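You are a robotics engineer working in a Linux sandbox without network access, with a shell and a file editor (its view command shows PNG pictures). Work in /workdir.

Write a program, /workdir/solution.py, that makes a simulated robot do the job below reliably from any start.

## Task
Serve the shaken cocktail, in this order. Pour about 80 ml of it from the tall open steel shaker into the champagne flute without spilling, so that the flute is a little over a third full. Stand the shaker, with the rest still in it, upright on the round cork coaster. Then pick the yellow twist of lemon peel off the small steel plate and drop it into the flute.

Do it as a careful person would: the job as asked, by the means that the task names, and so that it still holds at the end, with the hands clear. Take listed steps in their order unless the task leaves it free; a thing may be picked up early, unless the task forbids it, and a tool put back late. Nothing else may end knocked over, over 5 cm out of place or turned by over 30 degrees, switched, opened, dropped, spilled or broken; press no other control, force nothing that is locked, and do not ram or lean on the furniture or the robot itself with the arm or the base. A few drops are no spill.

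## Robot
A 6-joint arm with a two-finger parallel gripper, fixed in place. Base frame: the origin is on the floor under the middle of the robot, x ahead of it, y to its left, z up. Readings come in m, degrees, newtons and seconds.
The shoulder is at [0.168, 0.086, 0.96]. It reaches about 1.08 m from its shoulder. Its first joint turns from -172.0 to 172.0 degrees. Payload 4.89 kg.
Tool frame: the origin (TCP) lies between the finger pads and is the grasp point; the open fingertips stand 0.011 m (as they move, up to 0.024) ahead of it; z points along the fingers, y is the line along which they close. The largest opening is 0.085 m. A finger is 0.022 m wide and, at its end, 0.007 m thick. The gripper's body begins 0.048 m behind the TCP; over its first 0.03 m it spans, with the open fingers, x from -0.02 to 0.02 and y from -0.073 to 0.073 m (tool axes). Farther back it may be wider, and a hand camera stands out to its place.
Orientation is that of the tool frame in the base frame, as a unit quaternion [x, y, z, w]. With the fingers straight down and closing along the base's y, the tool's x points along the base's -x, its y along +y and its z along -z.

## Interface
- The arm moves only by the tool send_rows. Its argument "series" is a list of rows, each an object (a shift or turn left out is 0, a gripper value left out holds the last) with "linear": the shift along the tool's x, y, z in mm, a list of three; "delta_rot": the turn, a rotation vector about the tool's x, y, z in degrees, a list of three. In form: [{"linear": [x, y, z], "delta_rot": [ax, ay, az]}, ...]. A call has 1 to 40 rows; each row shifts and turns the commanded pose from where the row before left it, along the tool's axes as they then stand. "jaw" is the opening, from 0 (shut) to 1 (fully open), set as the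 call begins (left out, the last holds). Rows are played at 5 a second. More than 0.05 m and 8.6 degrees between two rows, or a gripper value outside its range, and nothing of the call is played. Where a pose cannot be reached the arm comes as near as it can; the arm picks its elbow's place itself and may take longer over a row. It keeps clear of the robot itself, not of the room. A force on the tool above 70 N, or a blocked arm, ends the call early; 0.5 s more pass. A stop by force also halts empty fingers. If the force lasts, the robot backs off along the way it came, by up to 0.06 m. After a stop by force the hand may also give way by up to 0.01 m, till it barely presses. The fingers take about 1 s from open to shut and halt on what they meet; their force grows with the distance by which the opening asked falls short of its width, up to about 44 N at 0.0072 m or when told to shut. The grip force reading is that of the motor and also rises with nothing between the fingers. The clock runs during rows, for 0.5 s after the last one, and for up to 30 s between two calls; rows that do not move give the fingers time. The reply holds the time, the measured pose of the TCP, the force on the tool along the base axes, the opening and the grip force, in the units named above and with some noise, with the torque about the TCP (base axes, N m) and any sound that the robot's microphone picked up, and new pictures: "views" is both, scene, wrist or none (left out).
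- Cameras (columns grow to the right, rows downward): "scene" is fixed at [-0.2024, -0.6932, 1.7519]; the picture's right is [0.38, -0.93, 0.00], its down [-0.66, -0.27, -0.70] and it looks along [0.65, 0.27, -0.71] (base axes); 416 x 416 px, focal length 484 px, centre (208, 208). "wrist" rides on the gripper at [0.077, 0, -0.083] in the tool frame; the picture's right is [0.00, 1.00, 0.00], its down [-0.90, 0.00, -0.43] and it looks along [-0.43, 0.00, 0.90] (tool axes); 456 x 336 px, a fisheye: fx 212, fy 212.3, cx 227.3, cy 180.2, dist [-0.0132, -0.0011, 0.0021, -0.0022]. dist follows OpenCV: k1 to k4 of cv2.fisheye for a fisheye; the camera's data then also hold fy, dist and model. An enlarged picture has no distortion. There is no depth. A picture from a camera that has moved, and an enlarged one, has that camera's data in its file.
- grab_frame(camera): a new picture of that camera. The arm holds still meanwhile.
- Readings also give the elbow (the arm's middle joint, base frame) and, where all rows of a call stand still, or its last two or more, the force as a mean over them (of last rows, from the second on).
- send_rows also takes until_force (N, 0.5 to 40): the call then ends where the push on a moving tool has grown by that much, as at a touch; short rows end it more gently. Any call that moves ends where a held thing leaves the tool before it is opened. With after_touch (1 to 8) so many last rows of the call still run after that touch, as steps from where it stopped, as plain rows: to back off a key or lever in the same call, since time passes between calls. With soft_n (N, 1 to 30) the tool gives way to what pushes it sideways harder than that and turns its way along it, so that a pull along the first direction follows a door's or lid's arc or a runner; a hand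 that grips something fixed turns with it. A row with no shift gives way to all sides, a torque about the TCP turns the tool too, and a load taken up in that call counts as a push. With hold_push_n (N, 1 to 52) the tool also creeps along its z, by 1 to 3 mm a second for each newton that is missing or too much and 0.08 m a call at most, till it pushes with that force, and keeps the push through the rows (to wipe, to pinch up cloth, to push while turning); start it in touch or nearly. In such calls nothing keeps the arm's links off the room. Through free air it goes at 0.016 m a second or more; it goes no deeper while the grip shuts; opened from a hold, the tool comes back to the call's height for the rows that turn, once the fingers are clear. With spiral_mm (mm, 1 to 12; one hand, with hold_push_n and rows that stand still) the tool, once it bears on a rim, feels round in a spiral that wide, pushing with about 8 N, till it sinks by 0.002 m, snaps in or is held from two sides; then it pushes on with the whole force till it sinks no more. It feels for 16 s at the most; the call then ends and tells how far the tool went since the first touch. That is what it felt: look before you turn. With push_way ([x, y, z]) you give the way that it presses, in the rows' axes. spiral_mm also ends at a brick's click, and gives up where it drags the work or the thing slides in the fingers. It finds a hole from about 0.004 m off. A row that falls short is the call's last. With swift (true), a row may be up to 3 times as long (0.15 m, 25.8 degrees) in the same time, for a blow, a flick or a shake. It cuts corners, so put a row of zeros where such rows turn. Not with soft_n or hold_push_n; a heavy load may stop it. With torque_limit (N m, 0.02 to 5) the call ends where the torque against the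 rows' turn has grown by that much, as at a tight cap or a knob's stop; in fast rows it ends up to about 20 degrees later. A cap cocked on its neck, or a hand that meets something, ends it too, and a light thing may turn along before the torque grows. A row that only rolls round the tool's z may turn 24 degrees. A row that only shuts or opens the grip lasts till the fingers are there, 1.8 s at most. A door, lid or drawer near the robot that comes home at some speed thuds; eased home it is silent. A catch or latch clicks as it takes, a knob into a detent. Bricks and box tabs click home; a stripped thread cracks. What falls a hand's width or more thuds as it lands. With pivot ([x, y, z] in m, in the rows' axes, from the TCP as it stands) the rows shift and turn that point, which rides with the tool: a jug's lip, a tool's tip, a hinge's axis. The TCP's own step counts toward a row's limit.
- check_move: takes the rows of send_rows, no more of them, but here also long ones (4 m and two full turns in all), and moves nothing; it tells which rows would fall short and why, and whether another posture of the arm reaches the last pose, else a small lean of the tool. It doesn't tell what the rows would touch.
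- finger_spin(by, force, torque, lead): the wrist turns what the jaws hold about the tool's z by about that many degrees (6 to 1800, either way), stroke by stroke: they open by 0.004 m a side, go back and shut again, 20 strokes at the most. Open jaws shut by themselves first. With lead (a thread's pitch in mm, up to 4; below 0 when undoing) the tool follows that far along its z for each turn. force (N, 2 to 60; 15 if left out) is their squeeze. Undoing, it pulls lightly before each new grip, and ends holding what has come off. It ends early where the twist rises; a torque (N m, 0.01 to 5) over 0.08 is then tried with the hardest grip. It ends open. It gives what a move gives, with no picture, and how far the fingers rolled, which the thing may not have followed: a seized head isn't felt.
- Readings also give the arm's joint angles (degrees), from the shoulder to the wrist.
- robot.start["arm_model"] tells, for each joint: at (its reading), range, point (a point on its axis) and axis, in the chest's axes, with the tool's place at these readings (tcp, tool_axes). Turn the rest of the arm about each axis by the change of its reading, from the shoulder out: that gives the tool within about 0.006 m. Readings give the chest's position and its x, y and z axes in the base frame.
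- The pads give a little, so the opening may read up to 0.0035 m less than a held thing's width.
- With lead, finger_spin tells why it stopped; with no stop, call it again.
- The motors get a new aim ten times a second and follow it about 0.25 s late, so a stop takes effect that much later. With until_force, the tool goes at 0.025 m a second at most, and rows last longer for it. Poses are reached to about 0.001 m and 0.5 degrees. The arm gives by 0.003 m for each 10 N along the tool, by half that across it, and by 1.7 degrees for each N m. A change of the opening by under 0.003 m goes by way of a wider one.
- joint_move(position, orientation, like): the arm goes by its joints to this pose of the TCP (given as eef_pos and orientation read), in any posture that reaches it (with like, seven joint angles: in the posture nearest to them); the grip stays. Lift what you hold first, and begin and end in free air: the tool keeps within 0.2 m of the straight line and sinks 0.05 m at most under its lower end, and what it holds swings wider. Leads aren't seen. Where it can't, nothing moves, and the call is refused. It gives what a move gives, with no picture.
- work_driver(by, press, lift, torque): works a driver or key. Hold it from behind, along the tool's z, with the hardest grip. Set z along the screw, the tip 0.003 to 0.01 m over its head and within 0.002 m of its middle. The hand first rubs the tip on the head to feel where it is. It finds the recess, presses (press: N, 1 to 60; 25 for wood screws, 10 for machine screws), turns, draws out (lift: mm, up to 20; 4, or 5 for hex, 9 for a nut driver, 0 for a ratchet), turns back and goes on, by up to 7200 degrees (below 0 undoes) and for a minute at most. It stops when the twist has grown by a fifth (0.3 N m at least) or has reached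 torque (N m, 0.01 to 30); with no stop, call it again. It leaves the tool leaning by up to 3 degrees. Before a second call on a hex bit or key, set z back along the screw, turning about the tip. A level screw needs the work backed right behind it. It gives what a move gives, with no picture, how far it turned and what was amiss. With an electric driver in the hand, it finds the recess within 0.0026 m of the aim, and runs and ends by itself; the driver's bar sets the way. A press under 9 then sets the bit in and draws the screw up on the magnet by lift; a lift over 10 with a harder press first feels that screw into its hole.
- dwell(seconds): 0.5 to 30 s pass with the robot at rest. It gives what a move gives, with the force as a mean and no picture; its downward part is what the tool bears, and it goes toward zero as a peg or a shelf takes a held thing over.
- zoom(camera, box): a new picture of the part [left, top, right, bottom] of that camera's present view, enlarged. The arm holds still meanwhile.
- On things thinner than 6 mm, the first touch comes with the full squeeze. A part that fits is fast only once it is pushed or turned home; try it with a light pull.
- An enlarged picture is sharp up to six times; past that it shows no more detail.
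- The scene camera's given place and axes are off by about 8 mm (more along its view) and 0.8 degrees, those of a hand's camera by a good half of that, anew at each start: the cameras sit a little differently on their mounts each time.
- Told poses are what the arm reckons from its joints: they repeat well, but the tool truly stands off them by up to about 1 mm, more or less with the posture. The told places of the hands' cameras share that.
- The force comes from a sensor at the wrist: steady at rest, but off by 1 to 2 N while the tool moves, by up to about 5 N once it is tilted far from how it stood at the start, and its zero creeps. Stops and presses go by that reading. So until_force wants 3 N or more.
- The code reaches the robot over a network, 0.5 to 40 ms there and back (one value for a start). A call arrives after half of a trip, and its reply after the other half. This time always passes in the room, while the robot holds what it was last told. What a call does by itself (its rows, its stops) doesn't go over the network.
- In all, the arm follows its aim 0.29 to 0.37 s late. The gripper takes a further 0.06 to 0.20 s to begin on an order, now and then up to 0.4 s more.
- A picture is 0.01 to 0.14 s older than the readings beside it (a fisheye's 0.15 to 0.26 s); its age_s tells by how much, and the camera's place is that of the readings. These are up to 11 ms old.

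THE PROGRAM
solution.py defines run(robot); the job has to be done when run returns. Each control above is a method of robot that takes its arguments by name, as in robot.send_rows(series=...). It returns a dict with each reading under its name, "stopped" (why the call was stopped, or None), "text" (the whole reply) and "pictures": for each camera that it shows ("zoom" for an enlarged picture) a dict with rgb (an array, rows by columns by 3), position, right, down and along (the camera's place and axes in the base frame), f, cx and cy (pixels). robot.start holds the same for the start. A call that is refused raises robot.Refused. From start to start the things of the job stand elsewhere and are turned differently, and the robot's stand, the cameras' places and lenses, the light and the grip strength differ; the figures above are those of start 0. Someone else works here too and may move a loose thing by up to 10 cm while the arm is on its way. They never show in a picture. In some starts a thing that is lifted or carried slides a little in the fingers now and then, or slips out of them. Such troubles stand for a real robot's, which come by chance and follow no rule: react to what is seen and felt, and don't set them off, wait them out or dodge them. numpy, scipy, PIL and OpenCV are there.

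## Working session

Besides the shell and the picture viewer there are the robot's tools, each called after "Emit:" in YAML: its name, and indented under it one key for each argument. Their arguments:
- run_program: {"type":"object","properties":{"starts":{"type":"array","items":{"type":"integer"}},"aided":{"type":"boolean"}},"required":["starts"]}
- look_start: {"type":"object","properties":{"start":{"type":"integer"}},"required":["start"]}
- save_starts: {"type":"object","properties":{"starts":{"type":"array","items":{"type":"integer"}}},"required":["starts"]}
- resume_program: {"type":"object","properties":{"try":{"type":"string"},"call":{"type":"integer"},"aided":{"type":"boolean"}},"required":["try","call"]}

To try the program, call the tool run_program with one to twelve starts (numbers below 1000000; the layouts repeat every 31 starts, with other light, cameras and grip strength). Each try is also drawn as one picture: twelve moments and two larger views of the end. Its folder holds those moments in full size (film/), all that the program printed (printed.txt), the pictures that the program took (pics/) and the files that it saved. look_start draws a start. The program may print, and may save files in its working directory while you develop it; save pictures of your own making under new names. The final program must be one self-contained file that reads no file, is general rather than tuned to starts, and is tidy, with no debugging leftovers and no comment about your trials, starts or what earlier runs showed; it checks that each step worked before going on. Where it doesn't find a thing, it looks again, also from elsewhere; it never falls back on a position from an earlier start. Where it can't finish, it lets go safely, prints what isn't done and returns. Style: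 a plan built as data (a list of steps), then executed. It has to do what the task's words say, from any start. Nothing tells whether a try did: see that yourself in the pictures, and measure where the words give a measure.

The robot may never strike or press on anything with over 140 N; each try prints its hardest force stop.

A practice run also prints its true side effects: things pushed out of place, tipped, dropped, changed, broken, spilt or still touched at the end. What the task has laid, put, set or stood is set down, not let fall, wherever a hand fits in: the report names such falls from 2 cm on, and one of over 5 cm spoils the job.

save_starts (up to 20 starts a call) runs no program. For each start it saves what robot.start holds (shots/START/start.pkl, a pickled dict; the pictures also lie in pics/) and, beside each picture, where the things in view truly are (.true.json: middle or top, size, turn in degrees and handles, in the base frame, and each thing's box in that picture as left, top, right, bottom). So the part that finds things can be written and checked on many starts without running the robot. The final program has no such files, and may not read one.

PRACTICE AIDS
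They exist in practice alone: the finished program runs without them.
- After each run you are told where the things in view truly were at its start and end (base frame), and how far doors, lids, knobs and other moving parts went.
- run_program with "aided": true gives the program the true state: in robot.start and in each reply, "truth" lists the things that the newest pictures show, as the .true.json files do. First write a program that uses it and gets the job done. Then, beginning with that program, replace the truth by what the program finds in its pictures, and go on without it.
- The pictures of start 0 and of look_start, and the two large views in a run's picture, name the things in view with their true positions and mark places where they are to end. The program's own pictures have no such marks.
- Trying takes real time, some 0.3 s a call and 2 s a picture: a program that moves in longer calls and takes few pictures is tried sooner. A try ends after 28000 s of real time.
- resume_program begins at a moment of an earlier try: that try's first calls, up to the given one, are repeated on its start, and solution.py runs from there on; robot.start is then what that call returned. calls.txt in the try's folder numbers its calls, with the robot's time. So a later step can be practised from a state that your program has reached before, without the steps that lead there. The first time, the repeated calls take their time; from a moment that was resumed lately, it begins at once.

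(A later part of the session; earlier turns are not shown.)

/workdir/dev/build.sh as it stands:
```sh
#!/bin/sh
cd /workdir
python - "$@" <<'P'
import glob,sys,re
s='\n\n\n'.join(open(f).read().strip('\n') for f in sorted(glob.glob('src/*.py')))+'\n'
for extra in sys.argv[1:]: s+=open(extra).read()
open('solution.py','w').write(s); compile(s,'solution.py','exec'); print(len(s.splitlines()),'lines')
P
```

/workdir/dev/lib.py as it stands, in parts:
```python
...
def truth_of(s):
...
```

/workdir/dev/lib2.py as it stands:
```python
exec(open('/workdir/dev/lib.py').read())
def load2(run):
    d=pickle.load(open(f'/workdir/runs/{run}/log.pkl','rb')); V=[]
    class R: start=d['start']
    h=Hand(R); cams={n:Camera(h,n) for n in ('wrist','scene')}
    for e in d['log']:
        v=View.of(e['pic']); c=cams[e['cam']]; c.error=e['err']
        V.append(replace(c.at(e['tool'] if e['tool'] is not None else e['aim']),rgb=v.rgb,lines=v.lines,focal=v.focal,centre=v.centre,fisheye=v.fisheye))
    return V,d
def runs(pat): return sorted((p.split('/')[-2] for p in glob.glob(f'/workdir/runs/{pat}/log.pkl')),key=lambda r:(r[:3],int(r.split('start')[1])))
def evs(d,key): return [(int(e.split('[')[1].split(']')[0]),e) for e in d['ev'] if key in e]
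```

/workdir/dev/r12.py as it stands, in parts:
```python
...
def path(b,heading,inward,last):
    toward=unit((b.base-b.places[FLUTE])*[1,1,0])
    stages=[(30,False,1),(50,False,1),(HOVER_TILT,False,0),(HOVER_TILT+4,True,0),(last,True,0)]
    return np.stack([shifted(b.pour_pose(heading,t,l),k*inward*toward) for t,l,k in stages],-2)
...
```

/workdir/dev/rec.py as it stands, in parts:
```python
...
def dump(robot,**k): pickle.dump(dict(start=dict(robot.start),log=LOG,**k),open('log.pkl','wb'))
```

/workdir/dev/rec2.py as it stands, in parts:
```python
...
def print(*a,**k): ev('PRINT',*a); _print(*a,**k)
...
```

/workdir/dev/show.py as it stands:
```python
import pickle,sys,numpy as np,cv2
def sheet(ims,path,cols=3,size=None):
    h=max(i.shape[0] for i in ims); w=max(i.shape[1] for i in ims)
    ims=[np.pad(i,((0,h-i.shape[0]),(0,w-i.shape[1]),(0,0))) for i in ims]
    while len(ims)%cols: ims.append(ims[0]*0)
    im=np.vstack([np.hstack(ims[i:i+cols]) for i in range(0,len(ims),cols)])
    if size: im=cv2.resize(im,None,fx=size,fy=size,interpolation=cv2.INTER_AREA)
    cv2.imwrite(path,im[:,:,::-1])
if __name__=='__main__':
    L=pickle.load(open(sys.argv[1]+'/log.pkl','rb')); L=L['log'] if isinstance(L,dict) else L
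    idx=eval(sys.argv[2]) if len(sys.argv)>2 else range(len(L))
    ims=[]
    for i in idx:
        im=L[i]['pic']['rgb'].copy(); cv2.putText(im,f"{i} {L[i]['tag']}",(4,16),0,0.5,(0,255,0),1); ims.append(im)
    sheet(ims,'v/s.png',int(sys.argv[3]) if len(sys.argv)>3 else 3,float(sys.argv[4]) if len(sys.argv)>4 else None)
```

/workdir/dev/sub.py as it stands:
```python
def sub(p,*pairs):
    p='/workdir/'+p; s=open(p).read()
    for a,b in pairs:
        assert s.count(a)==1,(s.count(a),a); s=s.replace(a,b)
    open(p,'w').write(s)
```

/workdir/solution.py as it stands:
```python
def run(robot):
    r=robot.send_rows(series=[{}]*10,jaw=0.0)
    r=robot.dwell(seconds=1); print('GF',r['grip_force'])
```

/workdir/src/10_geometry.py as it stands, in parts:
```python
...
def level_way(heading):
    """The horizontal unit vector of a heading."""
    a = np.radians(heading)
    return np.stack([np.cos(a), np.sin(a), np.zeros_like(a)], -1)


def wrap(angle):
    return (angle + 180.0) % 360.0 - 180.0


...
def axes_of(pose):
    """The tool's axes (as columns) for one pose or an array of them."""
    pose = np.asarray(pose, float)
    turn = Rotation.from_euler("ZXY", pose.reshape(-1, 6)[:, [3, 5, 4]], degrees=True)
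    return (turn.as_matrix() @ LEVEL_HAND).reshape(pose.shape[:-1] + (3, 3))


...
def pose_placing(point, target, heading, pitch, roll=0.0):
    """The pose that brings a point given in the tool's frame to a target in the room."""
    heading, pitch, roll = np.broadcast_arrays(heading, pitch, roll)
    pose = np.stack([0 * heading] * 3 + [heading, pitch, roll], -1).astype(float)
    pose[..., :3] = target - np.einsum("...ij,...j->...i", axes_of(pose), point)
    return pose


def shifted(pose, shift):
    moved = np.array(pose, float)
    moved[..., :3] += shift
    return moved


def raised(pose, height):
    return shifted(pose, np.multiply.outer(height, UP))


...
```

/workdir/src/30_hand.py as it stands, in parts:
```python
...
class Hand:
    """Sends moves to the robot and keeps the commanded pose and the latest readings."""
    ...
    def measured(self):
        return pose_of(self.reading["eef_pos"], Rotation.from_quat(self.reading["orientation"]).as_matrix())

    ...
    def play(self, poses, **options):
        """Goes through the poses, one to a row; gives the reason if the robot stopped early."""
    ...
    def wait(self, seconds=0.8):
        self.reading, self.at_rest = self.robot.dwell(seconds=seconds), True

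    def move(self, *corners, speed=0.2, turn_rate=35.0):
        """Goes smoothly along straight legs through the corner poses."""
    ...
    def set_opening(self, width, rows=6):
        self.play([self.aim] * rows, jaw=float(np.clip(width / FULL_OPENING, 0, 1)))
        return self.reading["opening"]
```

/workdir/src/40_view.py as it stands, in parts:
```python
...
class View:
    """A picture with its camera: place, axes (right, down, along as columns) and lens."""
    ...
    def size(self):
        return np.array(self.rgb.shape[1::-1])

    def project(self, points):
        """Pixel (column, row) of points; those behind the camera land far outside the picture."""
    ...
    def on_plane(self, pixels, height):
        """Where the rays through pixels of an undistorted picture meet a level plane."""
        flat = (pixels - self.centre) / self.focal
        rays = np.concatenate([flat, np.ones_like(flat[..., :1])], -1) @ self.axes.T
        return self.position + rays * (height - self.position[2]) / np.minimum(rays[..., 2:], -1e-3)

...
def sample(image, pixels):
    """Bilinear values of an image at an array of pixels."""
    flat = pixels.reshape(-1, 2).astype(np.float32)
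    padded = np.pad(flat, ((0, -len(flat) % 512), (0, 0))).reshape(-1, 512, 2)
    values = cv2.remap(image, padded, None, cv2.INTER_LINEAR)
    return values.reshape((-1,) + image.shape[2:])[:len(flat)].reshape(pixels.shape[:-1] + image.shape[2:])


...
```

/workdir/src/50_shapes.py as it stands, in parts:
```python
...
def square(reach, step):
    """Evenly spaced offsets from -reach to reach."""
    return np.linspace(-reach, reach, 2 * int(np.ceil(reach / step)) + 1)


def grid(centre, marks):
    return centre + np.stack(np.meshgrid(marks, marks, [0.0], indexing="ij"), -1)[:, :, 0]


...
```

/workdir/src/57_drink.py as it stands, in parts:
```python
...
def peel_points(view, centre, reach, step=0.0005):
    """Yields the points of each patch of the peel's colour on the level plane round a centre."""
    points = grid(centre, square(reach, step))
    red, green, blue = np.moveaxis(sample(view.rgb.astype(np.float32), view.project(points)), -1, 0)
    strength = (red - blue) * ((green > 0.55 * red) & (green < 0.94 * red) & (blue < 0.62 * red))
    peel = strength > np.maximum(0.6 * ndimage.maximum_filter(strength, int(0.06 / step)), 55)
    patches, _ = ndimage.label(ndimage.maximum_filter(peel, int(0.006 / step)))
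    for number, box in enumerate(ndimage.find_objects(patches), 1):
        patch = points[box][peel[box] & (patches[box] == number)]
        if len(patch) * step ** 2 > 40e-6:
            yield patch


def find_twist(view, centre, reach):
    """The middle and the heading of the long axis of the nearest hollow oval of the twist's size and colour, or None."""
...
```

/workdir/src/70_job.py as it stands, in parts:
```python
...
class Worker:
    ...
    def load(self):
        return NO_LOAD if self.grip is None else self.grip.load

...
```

Emit:
run_program:
  starts: [126,127,128,130,132,135,124,125,129,131,103,114]
  aided: true

```text
start 126: the program ran to its end; ended at 5 s after 2 calls; force stops 0; side effects: none; picture: runs/023_start126/film.png
truly, at the start (base frame, m): cocktail shaker middle [0.241, -0.465, 1.008], turned 96.0 degrees; champagne flute middle [0.265, -0.59, 0.991], turned -131.0 degrees; coaster middle [0.428, -0.464, 0.923], turned -6.0 degrees; lemon twist middle [0.518, -0.659, 0.927], turned 0.0 degrees; Ivystill gin bottle middle [0.124, -0.428, 1.036], turned 6.0 degrees; jigger middle [0.331, -0.495, 0.958], turned 0.0 degrees; shaker cap middle [-0.11, -0.428, 0.988], turned 0.0 degrees; strainer lid middle [-0.11, -0.428, 0.958], turned 0.0 degrees
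truly, at the end (base frame, m): cocktail shaker middle [0.241, -0.465, 1.008], turned 96.0 degrees; champagne flute middle [0.265, -0.59, 0.991], turned -131.0 degrees; coaster middle [0.428, -0.464, 0.923], turned -6.0 degrees; lemon twist middle [0.518, -0.659, 0.927], turned 0.0 degrees; Ivystill gin bottle middle [0.124, -0.428, 1.036], turned 6.0 degrees; jigger middle [0.331, -0.495, 0.958], turned 0.0 degrees; shaker cap middle [-0.11, -0.428, 0.988], turned 0.0 degrees; strainer lid middle [-0.11, -0.428, 0.958], turned 0.0 degrees
GF 29.7

start 127: the program ran to its end; ended at 6 s after 2 calls; force stops 0; side effects: none; picture: runs/023_start127/film.png
truly, at the start (base frame, m): cocktail shaker middle [0.212, -0.594, 1.008], turned -147.0 degrees; champagne flute middle [0.207, -0.756, 0.991], turned 165.0 degrees; coaster middle [0.497, -0.447, 0.923], turned -45.0 degrees; lemon twist middle [0.518, -0.659, 0.927], turned 0.0 degrees
truly, at the end (base frame, m): cocktail shaker middle [0.212, -0.594, 1.008], turned -147.0 degrees; champagne flute middle [0.207, -0.756, 0.991], turned 165.0 degrees; coaster middle [0.497, -0.447, 0.923], turned -45.0 degrees; lemon twist middle [0.518, -0.659, 0.927], turned 0.0 degrees
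GF 14.8

start 128: the program ran to its end; ended at 5 s after 2 calls; force stops 0; side effects: none; picture: runs/023_start128/film.png
truly, at the start (base frame, m): cocktail shaker middle [0.388, -0.45, 1.008], turned 179.0 degrees; champagne flute middle [0.257, -0.693, 0.991], turned -99.0 degrees; coaster middle [0.54, -0.543, 0.923], turned -54.0 degrees; lemon twist middle [0.518, -0.709, 0.927], turned 0.0 degrees; Ivystill gin bottle middle [0.124, -0.478, 1.036], turned 6.0 degrees; jigger middle [0.331, -0.545, 0.958], turned 0.0 degrees
truly, at the end (base frame, m): cocktail shaker middle [0.388, -0.45, 1.008], turned 179.0 degrees; champagne flute middle [0.257, -0.693, 0.991], turned -99.0 degrees; coaster middle [0.54, -0.543, 0.923], turned -54.0 degrees; lemon twist middle [0.518, -0.709, 0.927], turned 0.0 degrees; Ivystill gin bottle middle [0.124, -0.478, 1.036], turned 6.0 degrees; jigger middle [0.331, -0.545, 0.958], turned 0.0 degrees
GF 19.5

start 130: the program ran to its end; ended at 5 s after 2 calls; force stops 0; side effects: none; picture: runs/023_start130/film.png
truly, at the start (base frame, m): cocktail shaker middle [0.073, -0.545, 1.008], turned 4.0 degrees; champagne flute middle [0.318, -0.652, 0.991], turned -31.0 degrees; coaster middle [0.409, -0.412, 0.923], turned 172.0 degrees; lemon twist middle [0.468, -0.659, 0.927], turned 0.0 degrees; Ivystill gin bottle middle [0.074, -0.428, 1.036], turned 6.0 degrees; jigger middle [0.281, -0.495, 0.958], turned 0.0 degrees; shaker cap middle [-0.16, -0.428, 0.988], turned 0.0 degrees
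truly, at the end (base frame, m): cocktail shaker middle [0.073, -0.545, 1.008], turned 4.0 degrees; champagne flute middle [0.318, -0.652, 0.991], turned -31.0 degrees; coaster middle [0.409, -0.412, 0.923], turned 172.0 degrees; lemon twist middle [0.468, -0.659, 0.927], turned 0.0 degrees; Ivystill gin bottle middle [0.074, -0.428, 1.036], turned 6.0 degrees; jigger middle [0.281, -0.495, 0.958], turned 0.0 degrees; shaker cap middle [-0.16, -0.428, 0.988], turned 0.0 degrees
GF 28.6

start 132: the program ran to its end; ended at 5 s after 2 calls; force stops 0; side effects: none; picture: runs/023_start132/film.png
truly, at the start (base frame, m): cocktail shaker middle [0.1, -0.586, 1.008], turned -132.0 degrees; champagne flute middle [0.361, -0.529, 0.991], turned -38.0 degrees; coaster middle [0.503, -0.408, 0.923], turned 160.0 degrees; lemon twist middle [0.518, -0.609, 0.927], turned 0.0 degrees; jigger middle [0.331, -0.445, 0.958], turned 0.0 degrees
truly, at the end (base frame, m): cocktail shaker middle [0.1, -0.586, 1.008], turned -132.0 degrees; champagne flute middle [0.361, -0.529, 0.991], turned -38.0 degrees; coaster middle [0.503, -0.408, 0.923], turned 160.0 degrees; lemon twist middle [0.518, -0.609, 0.927], turned 0.0 degrees; jigger middle [0.331, -0.445, 0.958], turned 0.0 degrees
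GF 24.3

start 135: the program ran to its end; ended at 5 s after 2 calls; force stops 0; side effects: none; picture: runs/023_start135/film.png
truly, at the start (base frame, m): cocktail shaker middle [0.677, -0.303, 1.008], turned -72.0 degrees; champagne flute middle [0.584, -0.395, 0.991], turned -171.0 degrees; coaster middle [0.619, -0.035, 0.923], turned 71.0 degrees; lemon twist middle [0.832, -0.171, 0.927], turned 45.0 degrees; Ivystill gin bottle middle [0.39, -0.286, 1.036], turned 51.0 degrees
truly, at the end (base frame, m): cocktail shaker middle [0.677, -0.303, 1.008], turned -72.0 degrees; champagne flute middle [0.584, -0.395, 0.991], turned -171.0 degrees; coaster middle [0.619, -0.035, 0.923], turned 71.0 degrees; lemon twist middle [0.832, -0.171, 0.927], turned 45.0 degrees; Ivystill gin bottle middle [0.39, -0.286, 1.036], turned 51.0 degrees
GF 18.4

start 124: the program ran to its end; ended at 5 s after 2 calls; force stops 0; side effects: none; picture: runs/023_start124/film.png
truly, at the start (base frame, m): cocktail shaker middle [0.233, -0.592, 1.008], turned -106.0 degrees; champagne flute middle [0.429, -0.678, 0.991], turned -103.0 degrees; coaster middle [0.531, -0.49, 0.923], turned 66.0 degrees; lemon twist middle [0.568, -0.659, 0.927], turned 0.0 degrees; Ivystill gin bottle middle [0.174, -0.428, 1.036], turned 6.0 degrees; shaker cap middle [-0.06, -0.428, 0.988], turned 0.0 degrees; sugar syrup bottle middle [-0.109, -0.622, 0.985], turned -75.0 degrees; strainer lid middle [-0.06, -0.428, 0.958], turned 0.0 degrees; ice cube middle [-0.192, -0.558, 0.99], turned -2.0 degrees; ice cube middle [-0.196, -0.54, 0.966], turned 0.0 degrees; gallery tray middle [-0.162, -0.598, 0.963], turned 0.0 degrees; ice cube middle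 [-0.234, -0.555, 0.989], turned 3.0 degrees; ice cube middle [-0.213, -0.571, 0.965], turned -1.0 degrees; lemon juice bottle middle [-0.202, -0.658, 0.985], turned -5.0 degrees; ice cup middle [-0.212, -0.55, 0.964], turned 0.0 degrees; ice cube middle [-0.228, -0.538, 0.966], turned 0.0 degrees
truly, at the end (base frame, m): cocktail shaker middle [0.233, -0.592, 1.008], turned -106.0 degrees; champagne flute middle [0.429, -0.678, 0.991], turned -103.0 degrees; coaster middle [0.531, -0.49, 0.923], turned 66.0 degrees; lemon twist middle [0.568, -0.659, 0.927], turned 0.0 degrees; Ivystill gin bottle middle [0.174, -0.428, 1.036], turned 6.0 degrees; shaker cap middle [-0.06, -0.428, 0.988], turned 0.0 degrees; sugar syrup bottle middle [-0.109, -0.622, 0.985], turned -75.0 degrees; strainer lid middle [-0.06, -0.428, 0.958], turned 0.0 degrees; ice cube middle [-0.192, -0.558, 0.99], turned -2.0 degrees; ice cube middle [-0.196, -0.54, 0.966], turned 0.0 degrees; gallery tray middle [-0.162, -0.598, 0.963], turned 0.0 degrees; ice cube middle [-0.234, -0.555, 0.989], turned 3.0 degrees; ice cube middle [-0.213, -0.571, 0.965], turned -1.0 degrees; lemon juice bottle middle [-0.202, -0.658, 0.985], turned -5.0 degrees; ice cup middle [-0.212, -0.55, 0.964], turned 0.0 degrees; ice cube middle [-0.228, -0.538, 0.966], turned 0.0 degrees
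GF 25.1

start 125: the program ran to its end; ended at 5 s after 2 calls; force stops 0; side effects: none; picture: runs/023_start125/film.png
truly, at the start (base frame, m): cocktail shaker middle [0.151, -0.561, 1.008], turned -169.0 degrees; champagne flute middle [0.295, -0.56, 0.991], turned -4.0 degrees; coaster middle [0.553, -0.408, 0.923], turned 81.0 degrees; lemon twist middle [0.568, -0.609, 0.927], turned 0.0 degrees; Ivystill gin bottle middle [0.174, -0.378, 1.036], turned 6.0 degrees; jigger middle [0.381, -0.445, 0.958], turned 0.0 degrees
truly, at the end (base frame, m): cocktail shaker middle [0.151, -0.561, 1.008], turned -169.0 degrees; champagne flute middle [0.295, -0.56, 0.991], turned -4.0 degrees; coaster middle [0.553, -0.408, 0.923], turned 81.0 degrees; lemon twist middle [0.568, -0.609, 0.927], turned 0.0 degrees; Ivystill gin bottle middle [0.174, -0.378, 1.036], turned 6.0 degrees; jigger middle [0.381, -0.445, 0.958], turned 0.0 degrees
GF 35.2

start 129: the program ran to its end; ended at 5 s after 2 calls; force stops 0; side effects: none; picture: runs/023_start129/film.png
truly, at the start (base frame, m): cocktail shaker middle [0.196, -0.61, 1.008], turned 177.0 degrees; champagne flute middle [0.442, -0.349, 0.991], turned 171.0 degrees; coaster middle [0.554, -0.384, 0.923], turned -120.0 degrees; lemon twist middle [0.568, -0.609, 0.927], turned 0.0 degrees; Ivystill gin bottle middle [0.174, -0.378, 1.036], turned 6.0 degrees; jigger middle [0.381, -0.445, 0.958], turned 0.0 degrees; shaker cap middle [-0.06, -0.378, 0.988], turned 0.0 degrees
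truly, at the end (base frame, m): cocktail shaker middle [0.196, -0.61, 1.008], turned 177.0 degrees; champagne flute middle [0.442, -0.349, 0.991], turned 171.0 degrees; coaster middle [0.554, -0.384, 0.923], turned -120.0 degrees; lemon twist middle [0.568, -0.609, 0.927], turned 0.0 degrees; Ivystill gin bottle middle [0.174, -0.378, 1.036], turned 6.0 degrees; jigger middle [0.381, -0.445, 0.958], turned 0.0 degrees; shaker cap middle [-0.06, -0.378, 0.988], turned 0.0 degrees
GF 28.1

start 131: the program ran to its end; ended at 5 s after 2 calls; force stops 0; side effects: none; picture: runs/023_start131/film.png
truly, at the start (base frame, m): cocktail shaker middle [0.557, -0.334, 1.008], turned 10.0 degrees; champagne flute middle [0.44, -0.267, 0.991], turned 5.0 degrees; coaster middle [0.612, -0.049, 0.923], turned 122.0 degrees; lemon twist middle [0.761, -0.1, 0.927], turned 45.0 degrees; Ivystill gin bottle middle [0.319, -0.215, 1.036], turned 51.0 degrees; shaker cap middle [0.154, -0.38, 0.988], turned 45.0 degrees; strainer lid middle [0.154, -0.38, 0.958], turned 45.0 degrees
truly, at the end (base frame, m): cocktail shaker middle [0.557, -0.334, 1.008], turned 10.0 degrees; champagne flute middle [0.44, -0.267, 0.991], turned 5.0 degrees; coaster middle [0.612, -0.049, 0.923], turned 122.0 degrees; lemon twist middle [0.761, -0.1, 0.927], turned 45.0 degrees; Ivystill gin bottle middle [0.319, -0.215, 1.036], turned 51.0 degrees; shaker cap middle [0.154, -0.38, 0.988], turned 45.0 degrees; strainer lid middle [0.154, -0.38, 0.958], turned 45.0 degrees
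GF 34.6

start 103: the program ran to its end; ended at 5 s after 2 calls; force stops 0; side effects: none; picture: runs/023_start103/film.png
truly, at the start (base frame, m): cocktail shaker middle [0.242, -0.55, 1.008], turned -95.0 degrees; champagne flute middle [0.289, -0.659, 0.991], turned -29.0 degrees; coaster middle [0.582, -0.444, 0.923], turned 145.0 degrees; lemon twist middle [0.568, -0.659, 0.927], turned 0.0 degrees; Ivystill gin bottle middle [0.174, -0.428, 1.036], turned 6.0 degrees; shaker cap middle [-0.06, -0.428, 0.988], turned 0.0 degrees; jigger middle [0.381, -0.495, 0.958], turned 0.0 degrees; strainer lid middle [-0.06, -0.428, 0.958], turned 0.0 degrees; sugar syrup bottle middle [-0.109, -0.622, 0.985], turned -75.0 degrees; ice cube middle [-0.192, -0.558, 0.99], turned -2.0 degrees
truly, at the end (base frame, m): cocktail shaker middle [0.242, -0.55, 1.008], turned -95.0 degrees; champagne flute middle [0.289, -0.659, 0.991], turned -29.0 degrees; coaster middle [0.582, -0.444, 0.923], turned 145.0 degrees; lemon twist middle [0.568, -0.659, 0.927], turned 0.0 degrees; Ivystill gin bottle middle [0.174, -0.428, 1.036], turned 6.0 degrees; shaker cap middle [-0.06, -0.428, 0.988], turned 0.0 degrees; jigger middle [0.381, -0.495, 0.958], turned 0.0 degrees; strainer lid middle [-0.06, -0.428, 0.958], turned 0.0 degrees; sugar syrup bottle middle [-0.109, -0.622, 0.985], turned -75.0 degrees; ice cube middle [-0.192, -0.558, 0.99], turned -2.0 degrees
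GF 25.5

start 114: the program ran to its end; ended at 5 s after 2 calls; force stops 0; side effects: none; picture: runs/023_start114/film.png
truly, at the start (base frame, m): cocktail shaker middle [0.147, -0.612, 1.008], turned -152.0 degrees; champagne flute middle [0.303, -0.627, 0.991], turned 122.0 degrees; coaster middle [0.467, -0.505, 0.923], turned -6.0 degrees; lemon twist middle [0.468, -0.659, 0.927], turned 0.0 degrees; Ivystill gin bottle middle [0.074, -0.428, 1.036], turned 6.0 degrees; shaker cap middle [-0.16, -0.428, 0.988], turned 0.0 degrees; jigger middle [0.281, -0.495, 0.958], turned 0.0 degrees; strainer lid middle [-0.16, -0.428, 0.958], turned 0.0 degrees; sugar syrup bottle middle [-0.209, -0.622, 0.985], turned -75.0 degrees
truly, at the end (base frame, m): cocktail shaker middle [0.147, -0.612, 1.008], turned -152.0 degrees; champagne flute middle [0.303, -0.627, 0.991], turned 122.0 degrees; coaster middle [0.467, -0.505, 0.923], turned -6.0 degrees; lemon twist middle [0.468, -0.659, 0.927], turned 0.0 degrees; Ivystill gin bottle middle [0.074, -0.428, 1.036], turned 6.0 degrees; shaker cap middle [-0.16, -0.428, 0.988], turned 0.0 degrees; jigger middle [0.281, -0.495, 0.958], turned 0.0 degrees; strainer lid middle [-0.16, -0.428, 0.958], turned 0.0 degrees; sugar syrup bottle middle [-0.209, -0.622, 0.985], turned -75.0 degrees
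GF 31.6
```

```bash
cd /workdir; cat > dev/e2.py <<'E'

def thing(robot,name):
    for cam in ('wrist','scene'):
        for t in robot.grab_frame(camera=cam)['truth']:
            if name in t['name']: return t
SETS=dict(A=(-5,.046,.004,.021,.002),B=(0,.046,.004,.021,0),C=(0,.036,.0005,.021,0),D=(0,.036,.0005,.0235,0),E=(0,.036,.0005,0,0))
def run(robot):
    h=Hand(robot); h.wait(); home=thing(robot,'twist')
    def inhand():
        t=thing(robot,'twist'); m=h.measured()
        return ((np.array(t['centre'])-m[:3])@axes_of(m)*1e3).round().astype(int).tolist(),t['tilt'],round(wrap(t['yaw']-m[3])),h.reading['opening']
    for k in 'CBDEACBDEA':
        dh,w,up,sq,dx=SETS[k]
        t=thing(robot,'twist'); c=np.array(t['centre']); hd=wrap(t['yaw']+dh)
        if abs(hd)>100: hd=wrap(hd+180)
        touch=pose_placing(np.array([0,0,0.019]),c+dx*level_way(hd),hd,90.)
        h.set_opening(w); h.move(raised(touch,0.06),raised(touch,0.010),speed=0.1)
        steps=np.arange(0.001,0.026,0.001); h.play(raised(np.tile(h.aim,(len(steps),1)),-steps),until_force=4); z=h.aim[2]
        h.move(raised(h.aim,up)); h.set_opening(sq,rows=8); h.wait(); out=[k,t['centre'],t['tilt'],round(z,4),inhand()]; t0=h.reading['clock']
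        try:
            h.move(raised(touch,0.07),speed=0.08); h.wait(); out.append(inhand())
            top=pose_placing(np.array([0,0,0.021]),np.array(home['centre'])+0.12*UP,hd,90.)
            flat=pose_placing(np.array([0,0,0.021]),np.array(home['centre'])+0.12*UP,hd,75.)
            h.move(top,*[shifted(p,s) for p in (top,flat,top) for s in ([0,-0.03,0],[0.03,0,0.08],[0,0.02,0],[-0.02,0,0.08])],top); h.wait(); out.append(inhand())
            down=top.copy(); down[2]=z+up+0.001; h.move(down,speed=0.08); h.set_opening(0.046)
        except Setback as e: out.append(str(e)[:45]+' t=%.1f'%(h.reading['clock']-t0))
        print(*out)
        h.move(raised(h.aim,max(0,1.05-h.aim[2])+0.001)); h.wait()
E
dev/build.sh dev/e2.py
```

```text
1355 lines
```

Emit:
resume_program:
  try: "020_start132"
  call: 112
  aided: true

```text
start 132: the program ran to its end; ended at 558 s after 171 calls; force stops 0; side effects: none; picture: runs/024_start132/film.png
truly, at the start (base frame, m): cocktail shaker middle [0.1, -0.586, 1.008], turned -132.0 degrees; champagne flute middle [0.361, -0.529, 0.991], turned -38.0 degrees; coaster middle [0.503, -0.408, 0.923], turned 160.0 degrees; lemon twist middle [0.518, -0.609, 0.927], turned 0.0 degrees; jigger middle [0.331, -0.445, 0.958], turned 0.0 degrees
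truly, at the end (base frame, m): cocktail shaker middle [0.505, -0.405, 1.014], turned -77.0 degrees; champagne flute middle [0.361, -0.529, 0.991], turned -38.0 degrees; coaster middle [0.503, -0.408, 0.923], turned 160.0 degrees; lemon twist middle [0.514, -0.611, 0.935], turned 0.0 degrees; garnish plate middle [0.514, -0.6, 0.926], turned 2.0 degrees; ice tongs middle [0.68, -0.588, 0.935], turned 88.0 degrees; jigger middle [0.331, -0.445, 0.958], turned 0.0 degrees; ice cube middle [0.714, -0.379, 1.007], turned 154.0 degrees; ice pail middle [0.76, -0.4, 0.97], turned 0.0 degrees; ice cube middle [0.757, -0.352, 1.007], turned 92.0 degrees; ice cube middle [0.762, -0.355, 0.983], turned 49.0 degrees; ice cube middle [0.79, -0.368, 0.984], turned 14.0 degrees; mixing glass middle [0.872, -0.49, 0.988], turned 0.0 degrees; bar spoon middle [0.86, -0.755, 0.924], turned 2.0 degrees
truly, parts that move: grenadine pump slides from 0 (shut) to 13 (open) mm: -0 at the start, -0 to -0 on the way, -0 at the end
C [0.518, -0.609, 0.927] 2 0.9459 ([-1, 0, 20], 1, 2, 0.0248) ([-1, 0, 20], 0, 3, 0.0248) ([-1, 0, 18], 5, 7, 0.0245)
B [0.517, -0.608, 0.927] 2 0.9445 ([0, 0, 21], 1, 0, 0.0248) ([-1, 0, 21], 2, 0, 0.0248) stopped in row 7: the held thing left the too t=5.8
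D [0.524, -0.649, 0.927] 177 0.9504 ([1, 0, 24], 175, -1, 0.0245) ([1, 1, 87], 172, 0, 0.0231) ([-13, 40, 139], 172, 0, 0.0231)
E [0.529, -0.655, 0.931] 163 0.9455 ([-2, 1, 13], 143, -4, 0.0206) ([-6, 0, 7], 89, -2, 0.008) ([-6, 0, 7], 89, -2, 0.008)
A [0.519, -0.625, 0.927] 176 0.949 ([-2, 2, 25], 176, 4, 0.0206) ([-2, 2, 88], 176, 4, 0.0206) ([1, 18, 140], 176, 4, 0.0206)
C [0.519, -0.627, 0.927] 176 0.949 ([0, 1, 23], 169, -1, 0.0231) stopped in row 4: the held thing left the too t=1.2
B [0.519, -0.629, 0.927] 176 0.9493 ([0, 3, 26], 176, 0, 0.0206) ([-1, 3, 89], 176, 0, 0.0206) ([0, 23, 141], 176, 0, 0.0203)
D [0.518, -0.64, 0.927] 177 0.9508 ([-1, 1, 24], 177, -3, 0.0241) ([-1, 0, 88], 175, -3, 0.0234) ([-4, 31, 139], 175, -3, 0.0234)
E [0.518, -0.651, 0.932] 151 0.9455 ([-5, -1, 8], 86, -4, 0.0095) ([-5, -1, 7], 87, -3, 0.008) ([-5, 0, 7], 87, -3, 0.008)
A [0.514, -0.611, 0.935] 101 0.9446 ([-2, 0, 13], 101, 5, 0.0206) ([-2, 0, 88], 101, 5, 0.0206) ([-4, 3, 133], 101, 5, 0.0206)
```

```bash
cd /workdir; sed -i "s/for k in 'CBDEACBDEA':/for k in 'CECECECECECE':/" dev/e2.py; dev/build.sh dev/e2.py
```

```text
1355 lines
```

Emit:
resume_program:
  try: "020_start132"
  call: 112
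  aided: true

```text
start 132: the program ran to its end; ended at 648 s after 214 calls; force stops 0; side effects: twist is still touched; picture: runs/025_start132/film.png
truly, at the start (base frame, m): cocktail shaker middle [0.1, -0.586, 1.008], turned -132.0 degrees; champagne flute middle [0.361, -0.529, 0.991], turned -38.0 degrees; coaster middle [0.503, -0.408, 0.923], turned 160.0 degrees; lemon twist middle [0.518, -0.609, 0.927], turned 0.0 degrees; jigger middle [0.331, -0.445, 0.958], turned 0.0 degrees
truly, at the end (base frame, m): cocktail shaker middle [0.505, -0.405, 1.014], turned -77.0 degrees; champagne flute middle [0.361, -0.529, 0.991], turned -38.0 degrees; coaster middle [0.503, -0.408, 0.923], turned 160.0 degrees; lemon twist middle [0.545, -0.609, 1.124], turned 71.0 degrees; garnish plate middle [0.521, -0.617, 0.926], turned 1.0 degrees; ice tongs middle [0.68, -0.588, 0.935], turned 88.0 degrees; ice cube middle [0.716, -0.424, 1.007], turned -151.0 degrees; ice cube middle [0.745, -0.442, 0.983], turned -75.0 degrees; ice cube middle [0.713, -0.395, 0.983], turned -179.0 degrees; ice cube middle [0.714, -0.379, 1.007], turned 154.0 degrees; jigger middle [0.331, -0.445, 0.958], turned 0.0 degrees; ice cube middle [0.76, -0.4, 1.007], turned 30.0 degrees; ice cube middle [0.777, -0.44, 0.969], turned -65.0 degrees; ice cube middle [0.76, -0.4, 0.984], turned 0.0 degrees; ice cube middle [0.734, -0.361, 0.983], turned 121.0 degrees; ice cube middle [0.76, -0.4, 0.96], turned 30.0 degrees
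C [0.518, -0.609, 0.927] 2 0.9457 ([-1, 0, 20], 1, 2, 0.0248) ([-1, 0, 19], 1, 3, 0.0248) ([-1, 0, 19], 3, 7, 0.0245)
E [0.517, -0.608, 0.927] 2 0.9457 ([0, 0, 20], 0, 0, 0.0245) ([0, 0, 19], 0, 0, 0.0245) ([0, 0, 19], 1, 0, 0.0245)
C [0.518, -0.608, 0.927] 2 0.9457 ([0, 0, 20], 1, 1, 0.0248) ([0, 0, 19], 1, 2, 0.0248) ([-1, 0, 18], 1, 6, 0.0245)
E [0.517, -0.609, 0.927] 2 0.9457 ([0, 0, 20], 2, 2, 0.0245) ([0, -1, 19], 2, 2, 0.0245) ([0, -1, 18], 6, 10, 0.0234)
C [0.517, -0.609, 0.927] 2 0.9457 ([2, 0, 20], 0, 1, 0.0248) ([1, 0, 19], 0, 2, 0.0248) ([1, 0, 19], 2, 9, 0.0241)
E [0.519, -0.608, 0.927] 2 0.9458 ([1, 0, 20], 0, 3, 0.0245) ([0, 0, 19], 1, 3, 0.0241) ([0, 0, 19], 1, 3, 0.0241)
C [0.518, -0.608, 0.927] 2 0.9459 ([-1, 0, 20], 0, 1, 0.0248) ([-1, 0, 20], 0, 1, 0.0248) ([-1, 0, 19], 0, 0, 0.0248)
E [0.517, -0.609, 0.927] 2 0.9457 ([0, 0, 20], 1, 3, 0.0241) ([0, -1, 20], 1, 3, 0.0245) ([0, -1, 19], 0, 5, 0.0241)
C [0.517, -0.608, 0.927] 2 0.9459 ([1, -1, 20], 4, -3, 0.0248) ([1, 0, 20], 4, -3, 0.0248) ([1, 0, 20], 4, -2, 0.0248)
E [0.519, -0.609, 0.927] 1 0.9457 ([1, 0, 20], 1, 2, 0.0245) ([0, 0, 19], 0, 5, 0.0241) ([0, 0, 19], 1, 6, 0.0241)
C [0.517, -0.608, 0.927] 2 0.9458 ([1, 0, 20], 1, 2, 0.0248) ([0, 0, 20], 0, 2, 0.0248) ([1, 0, 19], 4, 7, 0.0245)
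E [0.517, -0.608, 0.927] 2 0.9457 ([0, 0, 20], 0, 1, 0.0245) ([0, 0, 19], 4, 9, 0.0234) the arm fell short of its pose t=7.6
```

```bash
cd /workdir; cat > dev/t1.py <<'E'
import pickle,cv2,numpy as np,sys
sys.path.insert(0,'dev')
from show import sheet
ims=[]
for r,idx in [('020_start126',[48]),('020_start130',[53]),('020_start128',[80,81]),('020_start132',[44,45,46,47]),('020_start137',[58,59,60]),('020_start135',[43])]:
    L=pickle.load(open(f'runs/{r}/log.pkl','rb'))['log']
    for i in idx:
        im=L[i]['pic']['rgb'].copy(); cv2.putText(im,f"{r[-3:]} {i}",(4,16),0,0.5,(0,255,0),1); ims.append(im)
sheet(ims,'v/s.png',4,0.85)
E
python dev/t1.py
```

```text
(no output)
```

View /workdir/v/s.png

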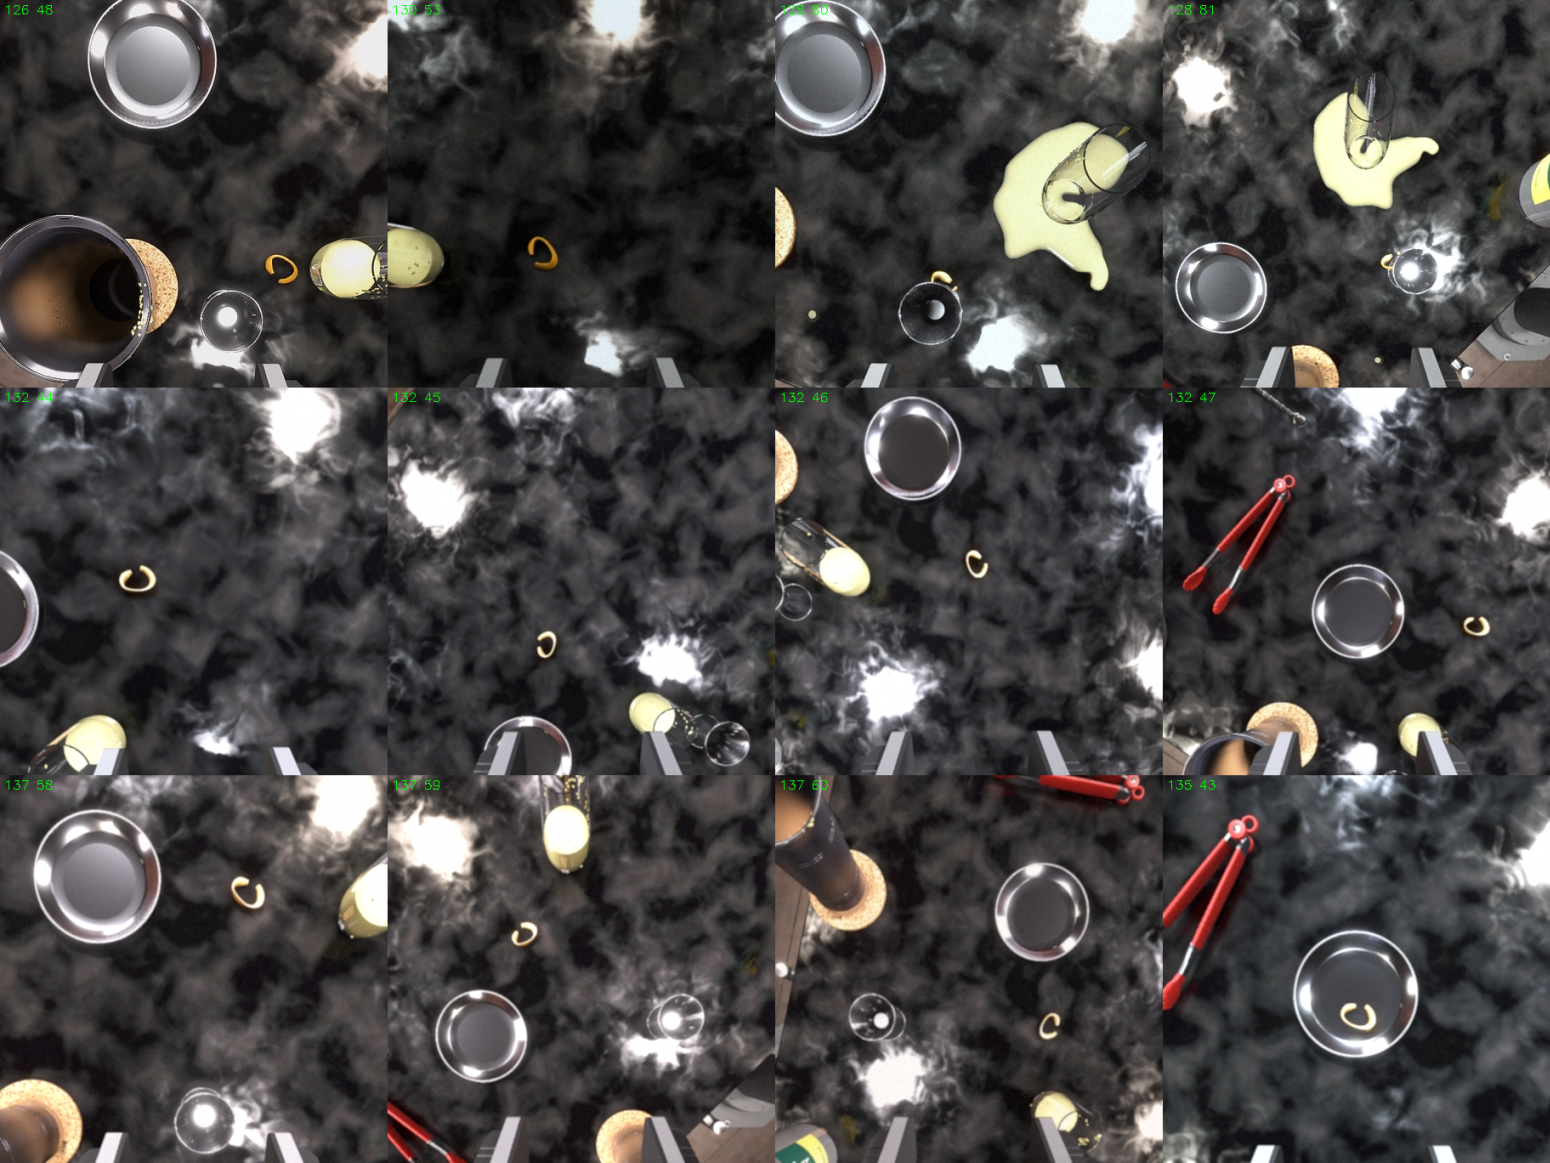

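```bash
cd /workdir; cat > dev/tw_set.py <<'E'
exec(open('dev/lib2.py').read())
# (view, centre, reach, expected or None, label)
S=[]
fallen={'020_start126':(0.3075,-0.564),'020_start130':(0.199,-0.676),'020_start135':(0.814,-0.169)}
for r in runs('0[12][09]_*'):
    V,d=load2(r); plate=d['places']['plate']; T=truth_of(int(r.split('start')[1]))
    for i,e in evs(d,'find_twist'):
        v=V[i]; c=v.on_plane((v.size-1)/2,d['surface']+0.0055); reach=np.linalg.norm(c-v.position)*v.size[0]/2/v.focal[0]
        S.append(dict(view=v,c=c,reach=min(reach,0.22),run=r,i=i,tag=e.split()[1],old=e.split('find_twist')[1],true=T['twist']))
pickle.dump([dict(s,view=s['view'].__dict__) for s in S],open('v/tw.pkl','wb')); print(len(S))
for s in S:
    if (s['run'][-3:],s['i']) in [('135',42),('132',44),('137',58),('130',53),('126',44),('126',43)]:
        v=s['view']; im=v.rgb.astype(int); k=(im[...,0]-im[...,2]>25)&(im[...,0]>150)
        lab,n=ndimage.label(k); 
        for j in np.argsort(-np.bincount(lab.ravel())[1:])[:3]+1:
            p=im[lab==j]; print(s['run'],s['i'],len(p),np.array(ndimage.center_of_mass(lab==j)).round(),np.percentile(p,[10,50,90],axis=0).astype(int).tolist())
E
OMP_NUM_THREADS=1 python dev/tw_set.py
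```

```text
Traceback (most recent call last):
  File "/workdir/dev/tw_set.py", line 6, in <module>
    V,d=load2(r); plate=d['places']['plate']; T=truth_of(int(r.split('start')[1]))
        ~~~~~^^^
  File "<string>", line 8, in load2
KeyError: 'aim'
```

```bash
cd /workdir; sed -i "s/for r in runs('0\[12\]\[09\]_\*'):/for r in runs('019_*')+runs('020_*'):/" dev/tw_set.py; OMP_NUM_THREADS=1 python dev/tw_set.py
```

```text
150
020_start126 43 2797 [249. 238.] [[178, 124, 41], [231, 167, 66], [249, 214, 125]]
020_start126 43 14 [ 48. 266.] [[159, 133, 112], [168, 140, 121], [188, 166, 151]]
020_start126 43 11 [302. 403.] [[154, 124, 106], [157, 132, 124], [170, 145, 134]]
020_start126 44 5008 [204. 233.] [[166, 112, 33], [207, 143, 47], [236, 180, 94]]
020_start126 44 25 [228. 184.] [[156, 135, 115], [168, 149, 134], [177, 157, 142]]
020_start126 44 9 [224. 188.] [[152, 135, 120], [161, 143, 125], [171, 154, 139]]
020_start130 53 2873 [303.  23.] [[172, 167, 111], [205, 201, 137], [218, 217, 154]]
020_start130 53 187 [292. 182.] [[158, 115, 28], [175, 128, 41], [192, 139, 54]]
020_start130 53 11 [334.  38.] [[160, 134, 99], [169, 145, 106], [177, 149, 111]]
020_start132 44 2161 [408. 109.] [[208, 198, 151], [254, 250, 197], [255, 255, 225]]
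020_start132 44 186 [221. 175.] [[172, 157, 115], [241, 230, 185], [255, 255, 223]]
020_start132 44 137 [228. 148.] [[171, 150, 108], [230, 213, 174], [255, 254, 217]]
020_start135 42 1411 [310. 218.] [[178, 157, 103], [250, 244, 189], [255, 255, 220]]
020_start135 42 986 [313. 275.] [[177, 156, 97], [252, 236, 170], [255, 255, 220]]
020_start137 58 4763 [396.  53.] [[174, 133, 105], [251, 217, 162], [255, 252, 201]]
020_start137 58 1059 [155. 420.] [[155, 136, 89], [183, 160, 111], [255, 253, 219]]
020_start137 58 387 [138. 290.] [[165, 141, 102], [228, 206, 166], [255, 253, 217]]
```

```bash
cd /workdir; python - <<'E'
exec(open('dev/sub.py').read())
sub('src/57_drink.py',('''    """Yields the points of each patch of the peel's colour on the level plane round a centre."""''','''    """Yields the points of each patch of the peel's colour, orange or paled by strong light, on the plane round a centre."""'''),
('''    strength = (red - blue) * ((green > 0.55 * red) & (green < 0.94 * red) & (blue < 0.62 * red))
    peel = strength > np.maximum(0.6 * ndimage.maximum_filter(strength, int(0.06 / step)), 55)''',
'''    strength = (red - blue + 0.5 * np.maximum(green - 160, 0)) * ((green > 0.55 * red) & (red - blue > 22))
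    peel = strength > np.maximum(0.55 * ndimage.maximum_filter(strength, int(0.06 / step)), 50)'''))
E
cat > dev/tw_test.py <<'E'
exec(open('dev/lib2.py').read())
S=pickle.load(open('v/tw.pkl','rb')); last=None; t=time.time()
for s in S:
    v=View(**s['view']); r=find_twist(v,s['c'],s['reach'])
    if s['run']!=last: print('\n'+s['run'][-3:],end=' '); last=s['run']
    o='none' not in s['old']
    if r is None: print(f"{s['i']}{s['tag'][0]}:-"+('!' if o else ''),end=' ')
    else:
        e=(r[0][:2]-s['true'])*1e3; print(f"{s['i']}{s['tag'][0]}:({e[0]:.0f},{e[1]:.0f},{r[1]%180:.0f})"+('' if o else '*'),end=' ')
print(time.time()-t)
E
OMP_NUM_THREADS=1 python dev/tw_test.py
```

```text
124 40p:(0,-2,175) 41p:(2,-2,174) 47d:- 48d:- 
127 42p:(-1,-1,177) 43p:(2,-1,175) 45p:(-9,-5,37) 46p:(-8,-4,34) 52d:- 53d:(-265,-287,39)* 
125 39p:(0,-1,178) 40p:(2,-1,175) 46d:- 47d:- 
126 43p:(-0,-1,175) 44p:(2,-1,173) 47d:- 48d:(-211,95,179) 50d:- 51d:(-210,95,179) 53d:- 54d:(-210,95,178) 56d:- 57d:(-210,95,178)* 58d:(-211,95,179)* 59d:(-211,95,180) 
128 75p:(2,-2,178) 76p:(2,-2,174) 79d:- 80d:- 81d:- 82d:- 83d:- 85d:- 86d:- 87d:- 88d:- 89d:- 91d:- 92d:- 93d:- 94d:- 95d:- 97d:- 98d:- 99d:- 100d:- 101d:- 
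129 39p:(-1,-1,177) 40p:(2,-1,174) 46d:- 47d:- 
130 48p:(-0,-1,177) 49p:(1,-1,176) 52d:- 53d:(-269,-17,138) 55d:- 56d:(-269,-17,139) 58d:- 59d:(-269,-17,139) 61d:- 62d:(-269,-17,138) 
131 54p:(1,-2,41) 55p:(2,-1,39) 61d:- 62d:- 
132 39p:(-1,-1,175) 40p:(2,-1,174) 43d:- 44d:- 45d:- 46d:- 47d:(-136,-82,41)* 49d:- 50d:- 51d:- 52d:- 53d:(-136,-82,42)* 55d:- 56d:- 57d:- 58d:- 59d:(-136,-82,39)* 61d:- 62d:- 63d:- 64d:- 65d:(-136,-82,42)* 
133 41p:(-0,-1,179) 42p:(1,-1,177) 44p:(-0,-2,178) 45p:(2,-1,177) 47p:(-0,-2,178) 48p:(1,-2,176) 50p:(-0,-2,178) 51p:(2,-3,175) 53p:(-0,-3,178) 54p:(1,-3,176) 
134 41p:(0,-1,177) 42p:(1,-1,174) 48d:- 49d:- 
135 39p:(2,-1,41) 40p:(2,0,39) 42p:(-19,2,61)* 43p:- 44p:- 45p:- 46p:- 48p:(-18,2,61)* 49p:- 50p:- 51p:- 52p:- 54p:(-18,2,61)* 55p:- 56p:- 57p:- 58p:(-20,2,63)* 60p:(-18,3,61)* 61p:- 62p:- 63p:- 64p:(-19,2,65)* 
136 41p:(-1,-0,176) 42p:(3,-1,175) 48d:- 49d:- 
137 53p:(-0,-1,176) 54p:(4,-1,175) 57d:- 58d:- 59d:(-136,-51,172)* 60d:- 61d:(-134,-52,175)* 63d:- 64d:- 65d:- 66d:(-136,-51,172)* 67d:- 69d:- 70d:- 71d:(-134,-52,176)* 72d:- 73d:(-132,-51,169)* 75d:- 76d:- 77d:- 78d:- 79d:- 15.877298831939697
```

```bash
cd /workdir; cat > dev/t3.py <<'E'
exec(open('dev/lib2.py').read())
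S=pickle.load(open('v/tw.pkl','rb')); ims=[]; ms=[]
for r,i,off in [('132',44,(-136,-82)),('132',45,(-136,-82)),('132',46,(-136,-82)),('137',58,(-135,-51)),('137',60,(-135,-51)),('135',43,(-19,2)),('135',45,(-19,2)),('127',53,(-265,-287))]:
    s=[s for s in S if s['run'][-3:]==r and s['i']==i][0]; v=View(**s['view']); c=np.append(s['true']+np.array(off)/1e3,s['c'][2])
    P=grid(c,square(0.03,0.0003)); im=sample(v.rgb,v.project(P)); ims.append(im)
    red,green,blue=np.moveaxis(im.astype(np.float32),-1,0); st=(red - blue + 0.5 * np.maximum(green - 160, 0)) * ((green > 0.55 * red) & (red - blue > 22))
    ms.append(np.dstack([np.clip(st*2,0,255)]*3).astype(np.uint8))
sheet(ims+ms,'v/s.png',8,0.95)
E
OMP_NUM_THREADS=1 python dev/t3.py
```

```text
(no output)
```

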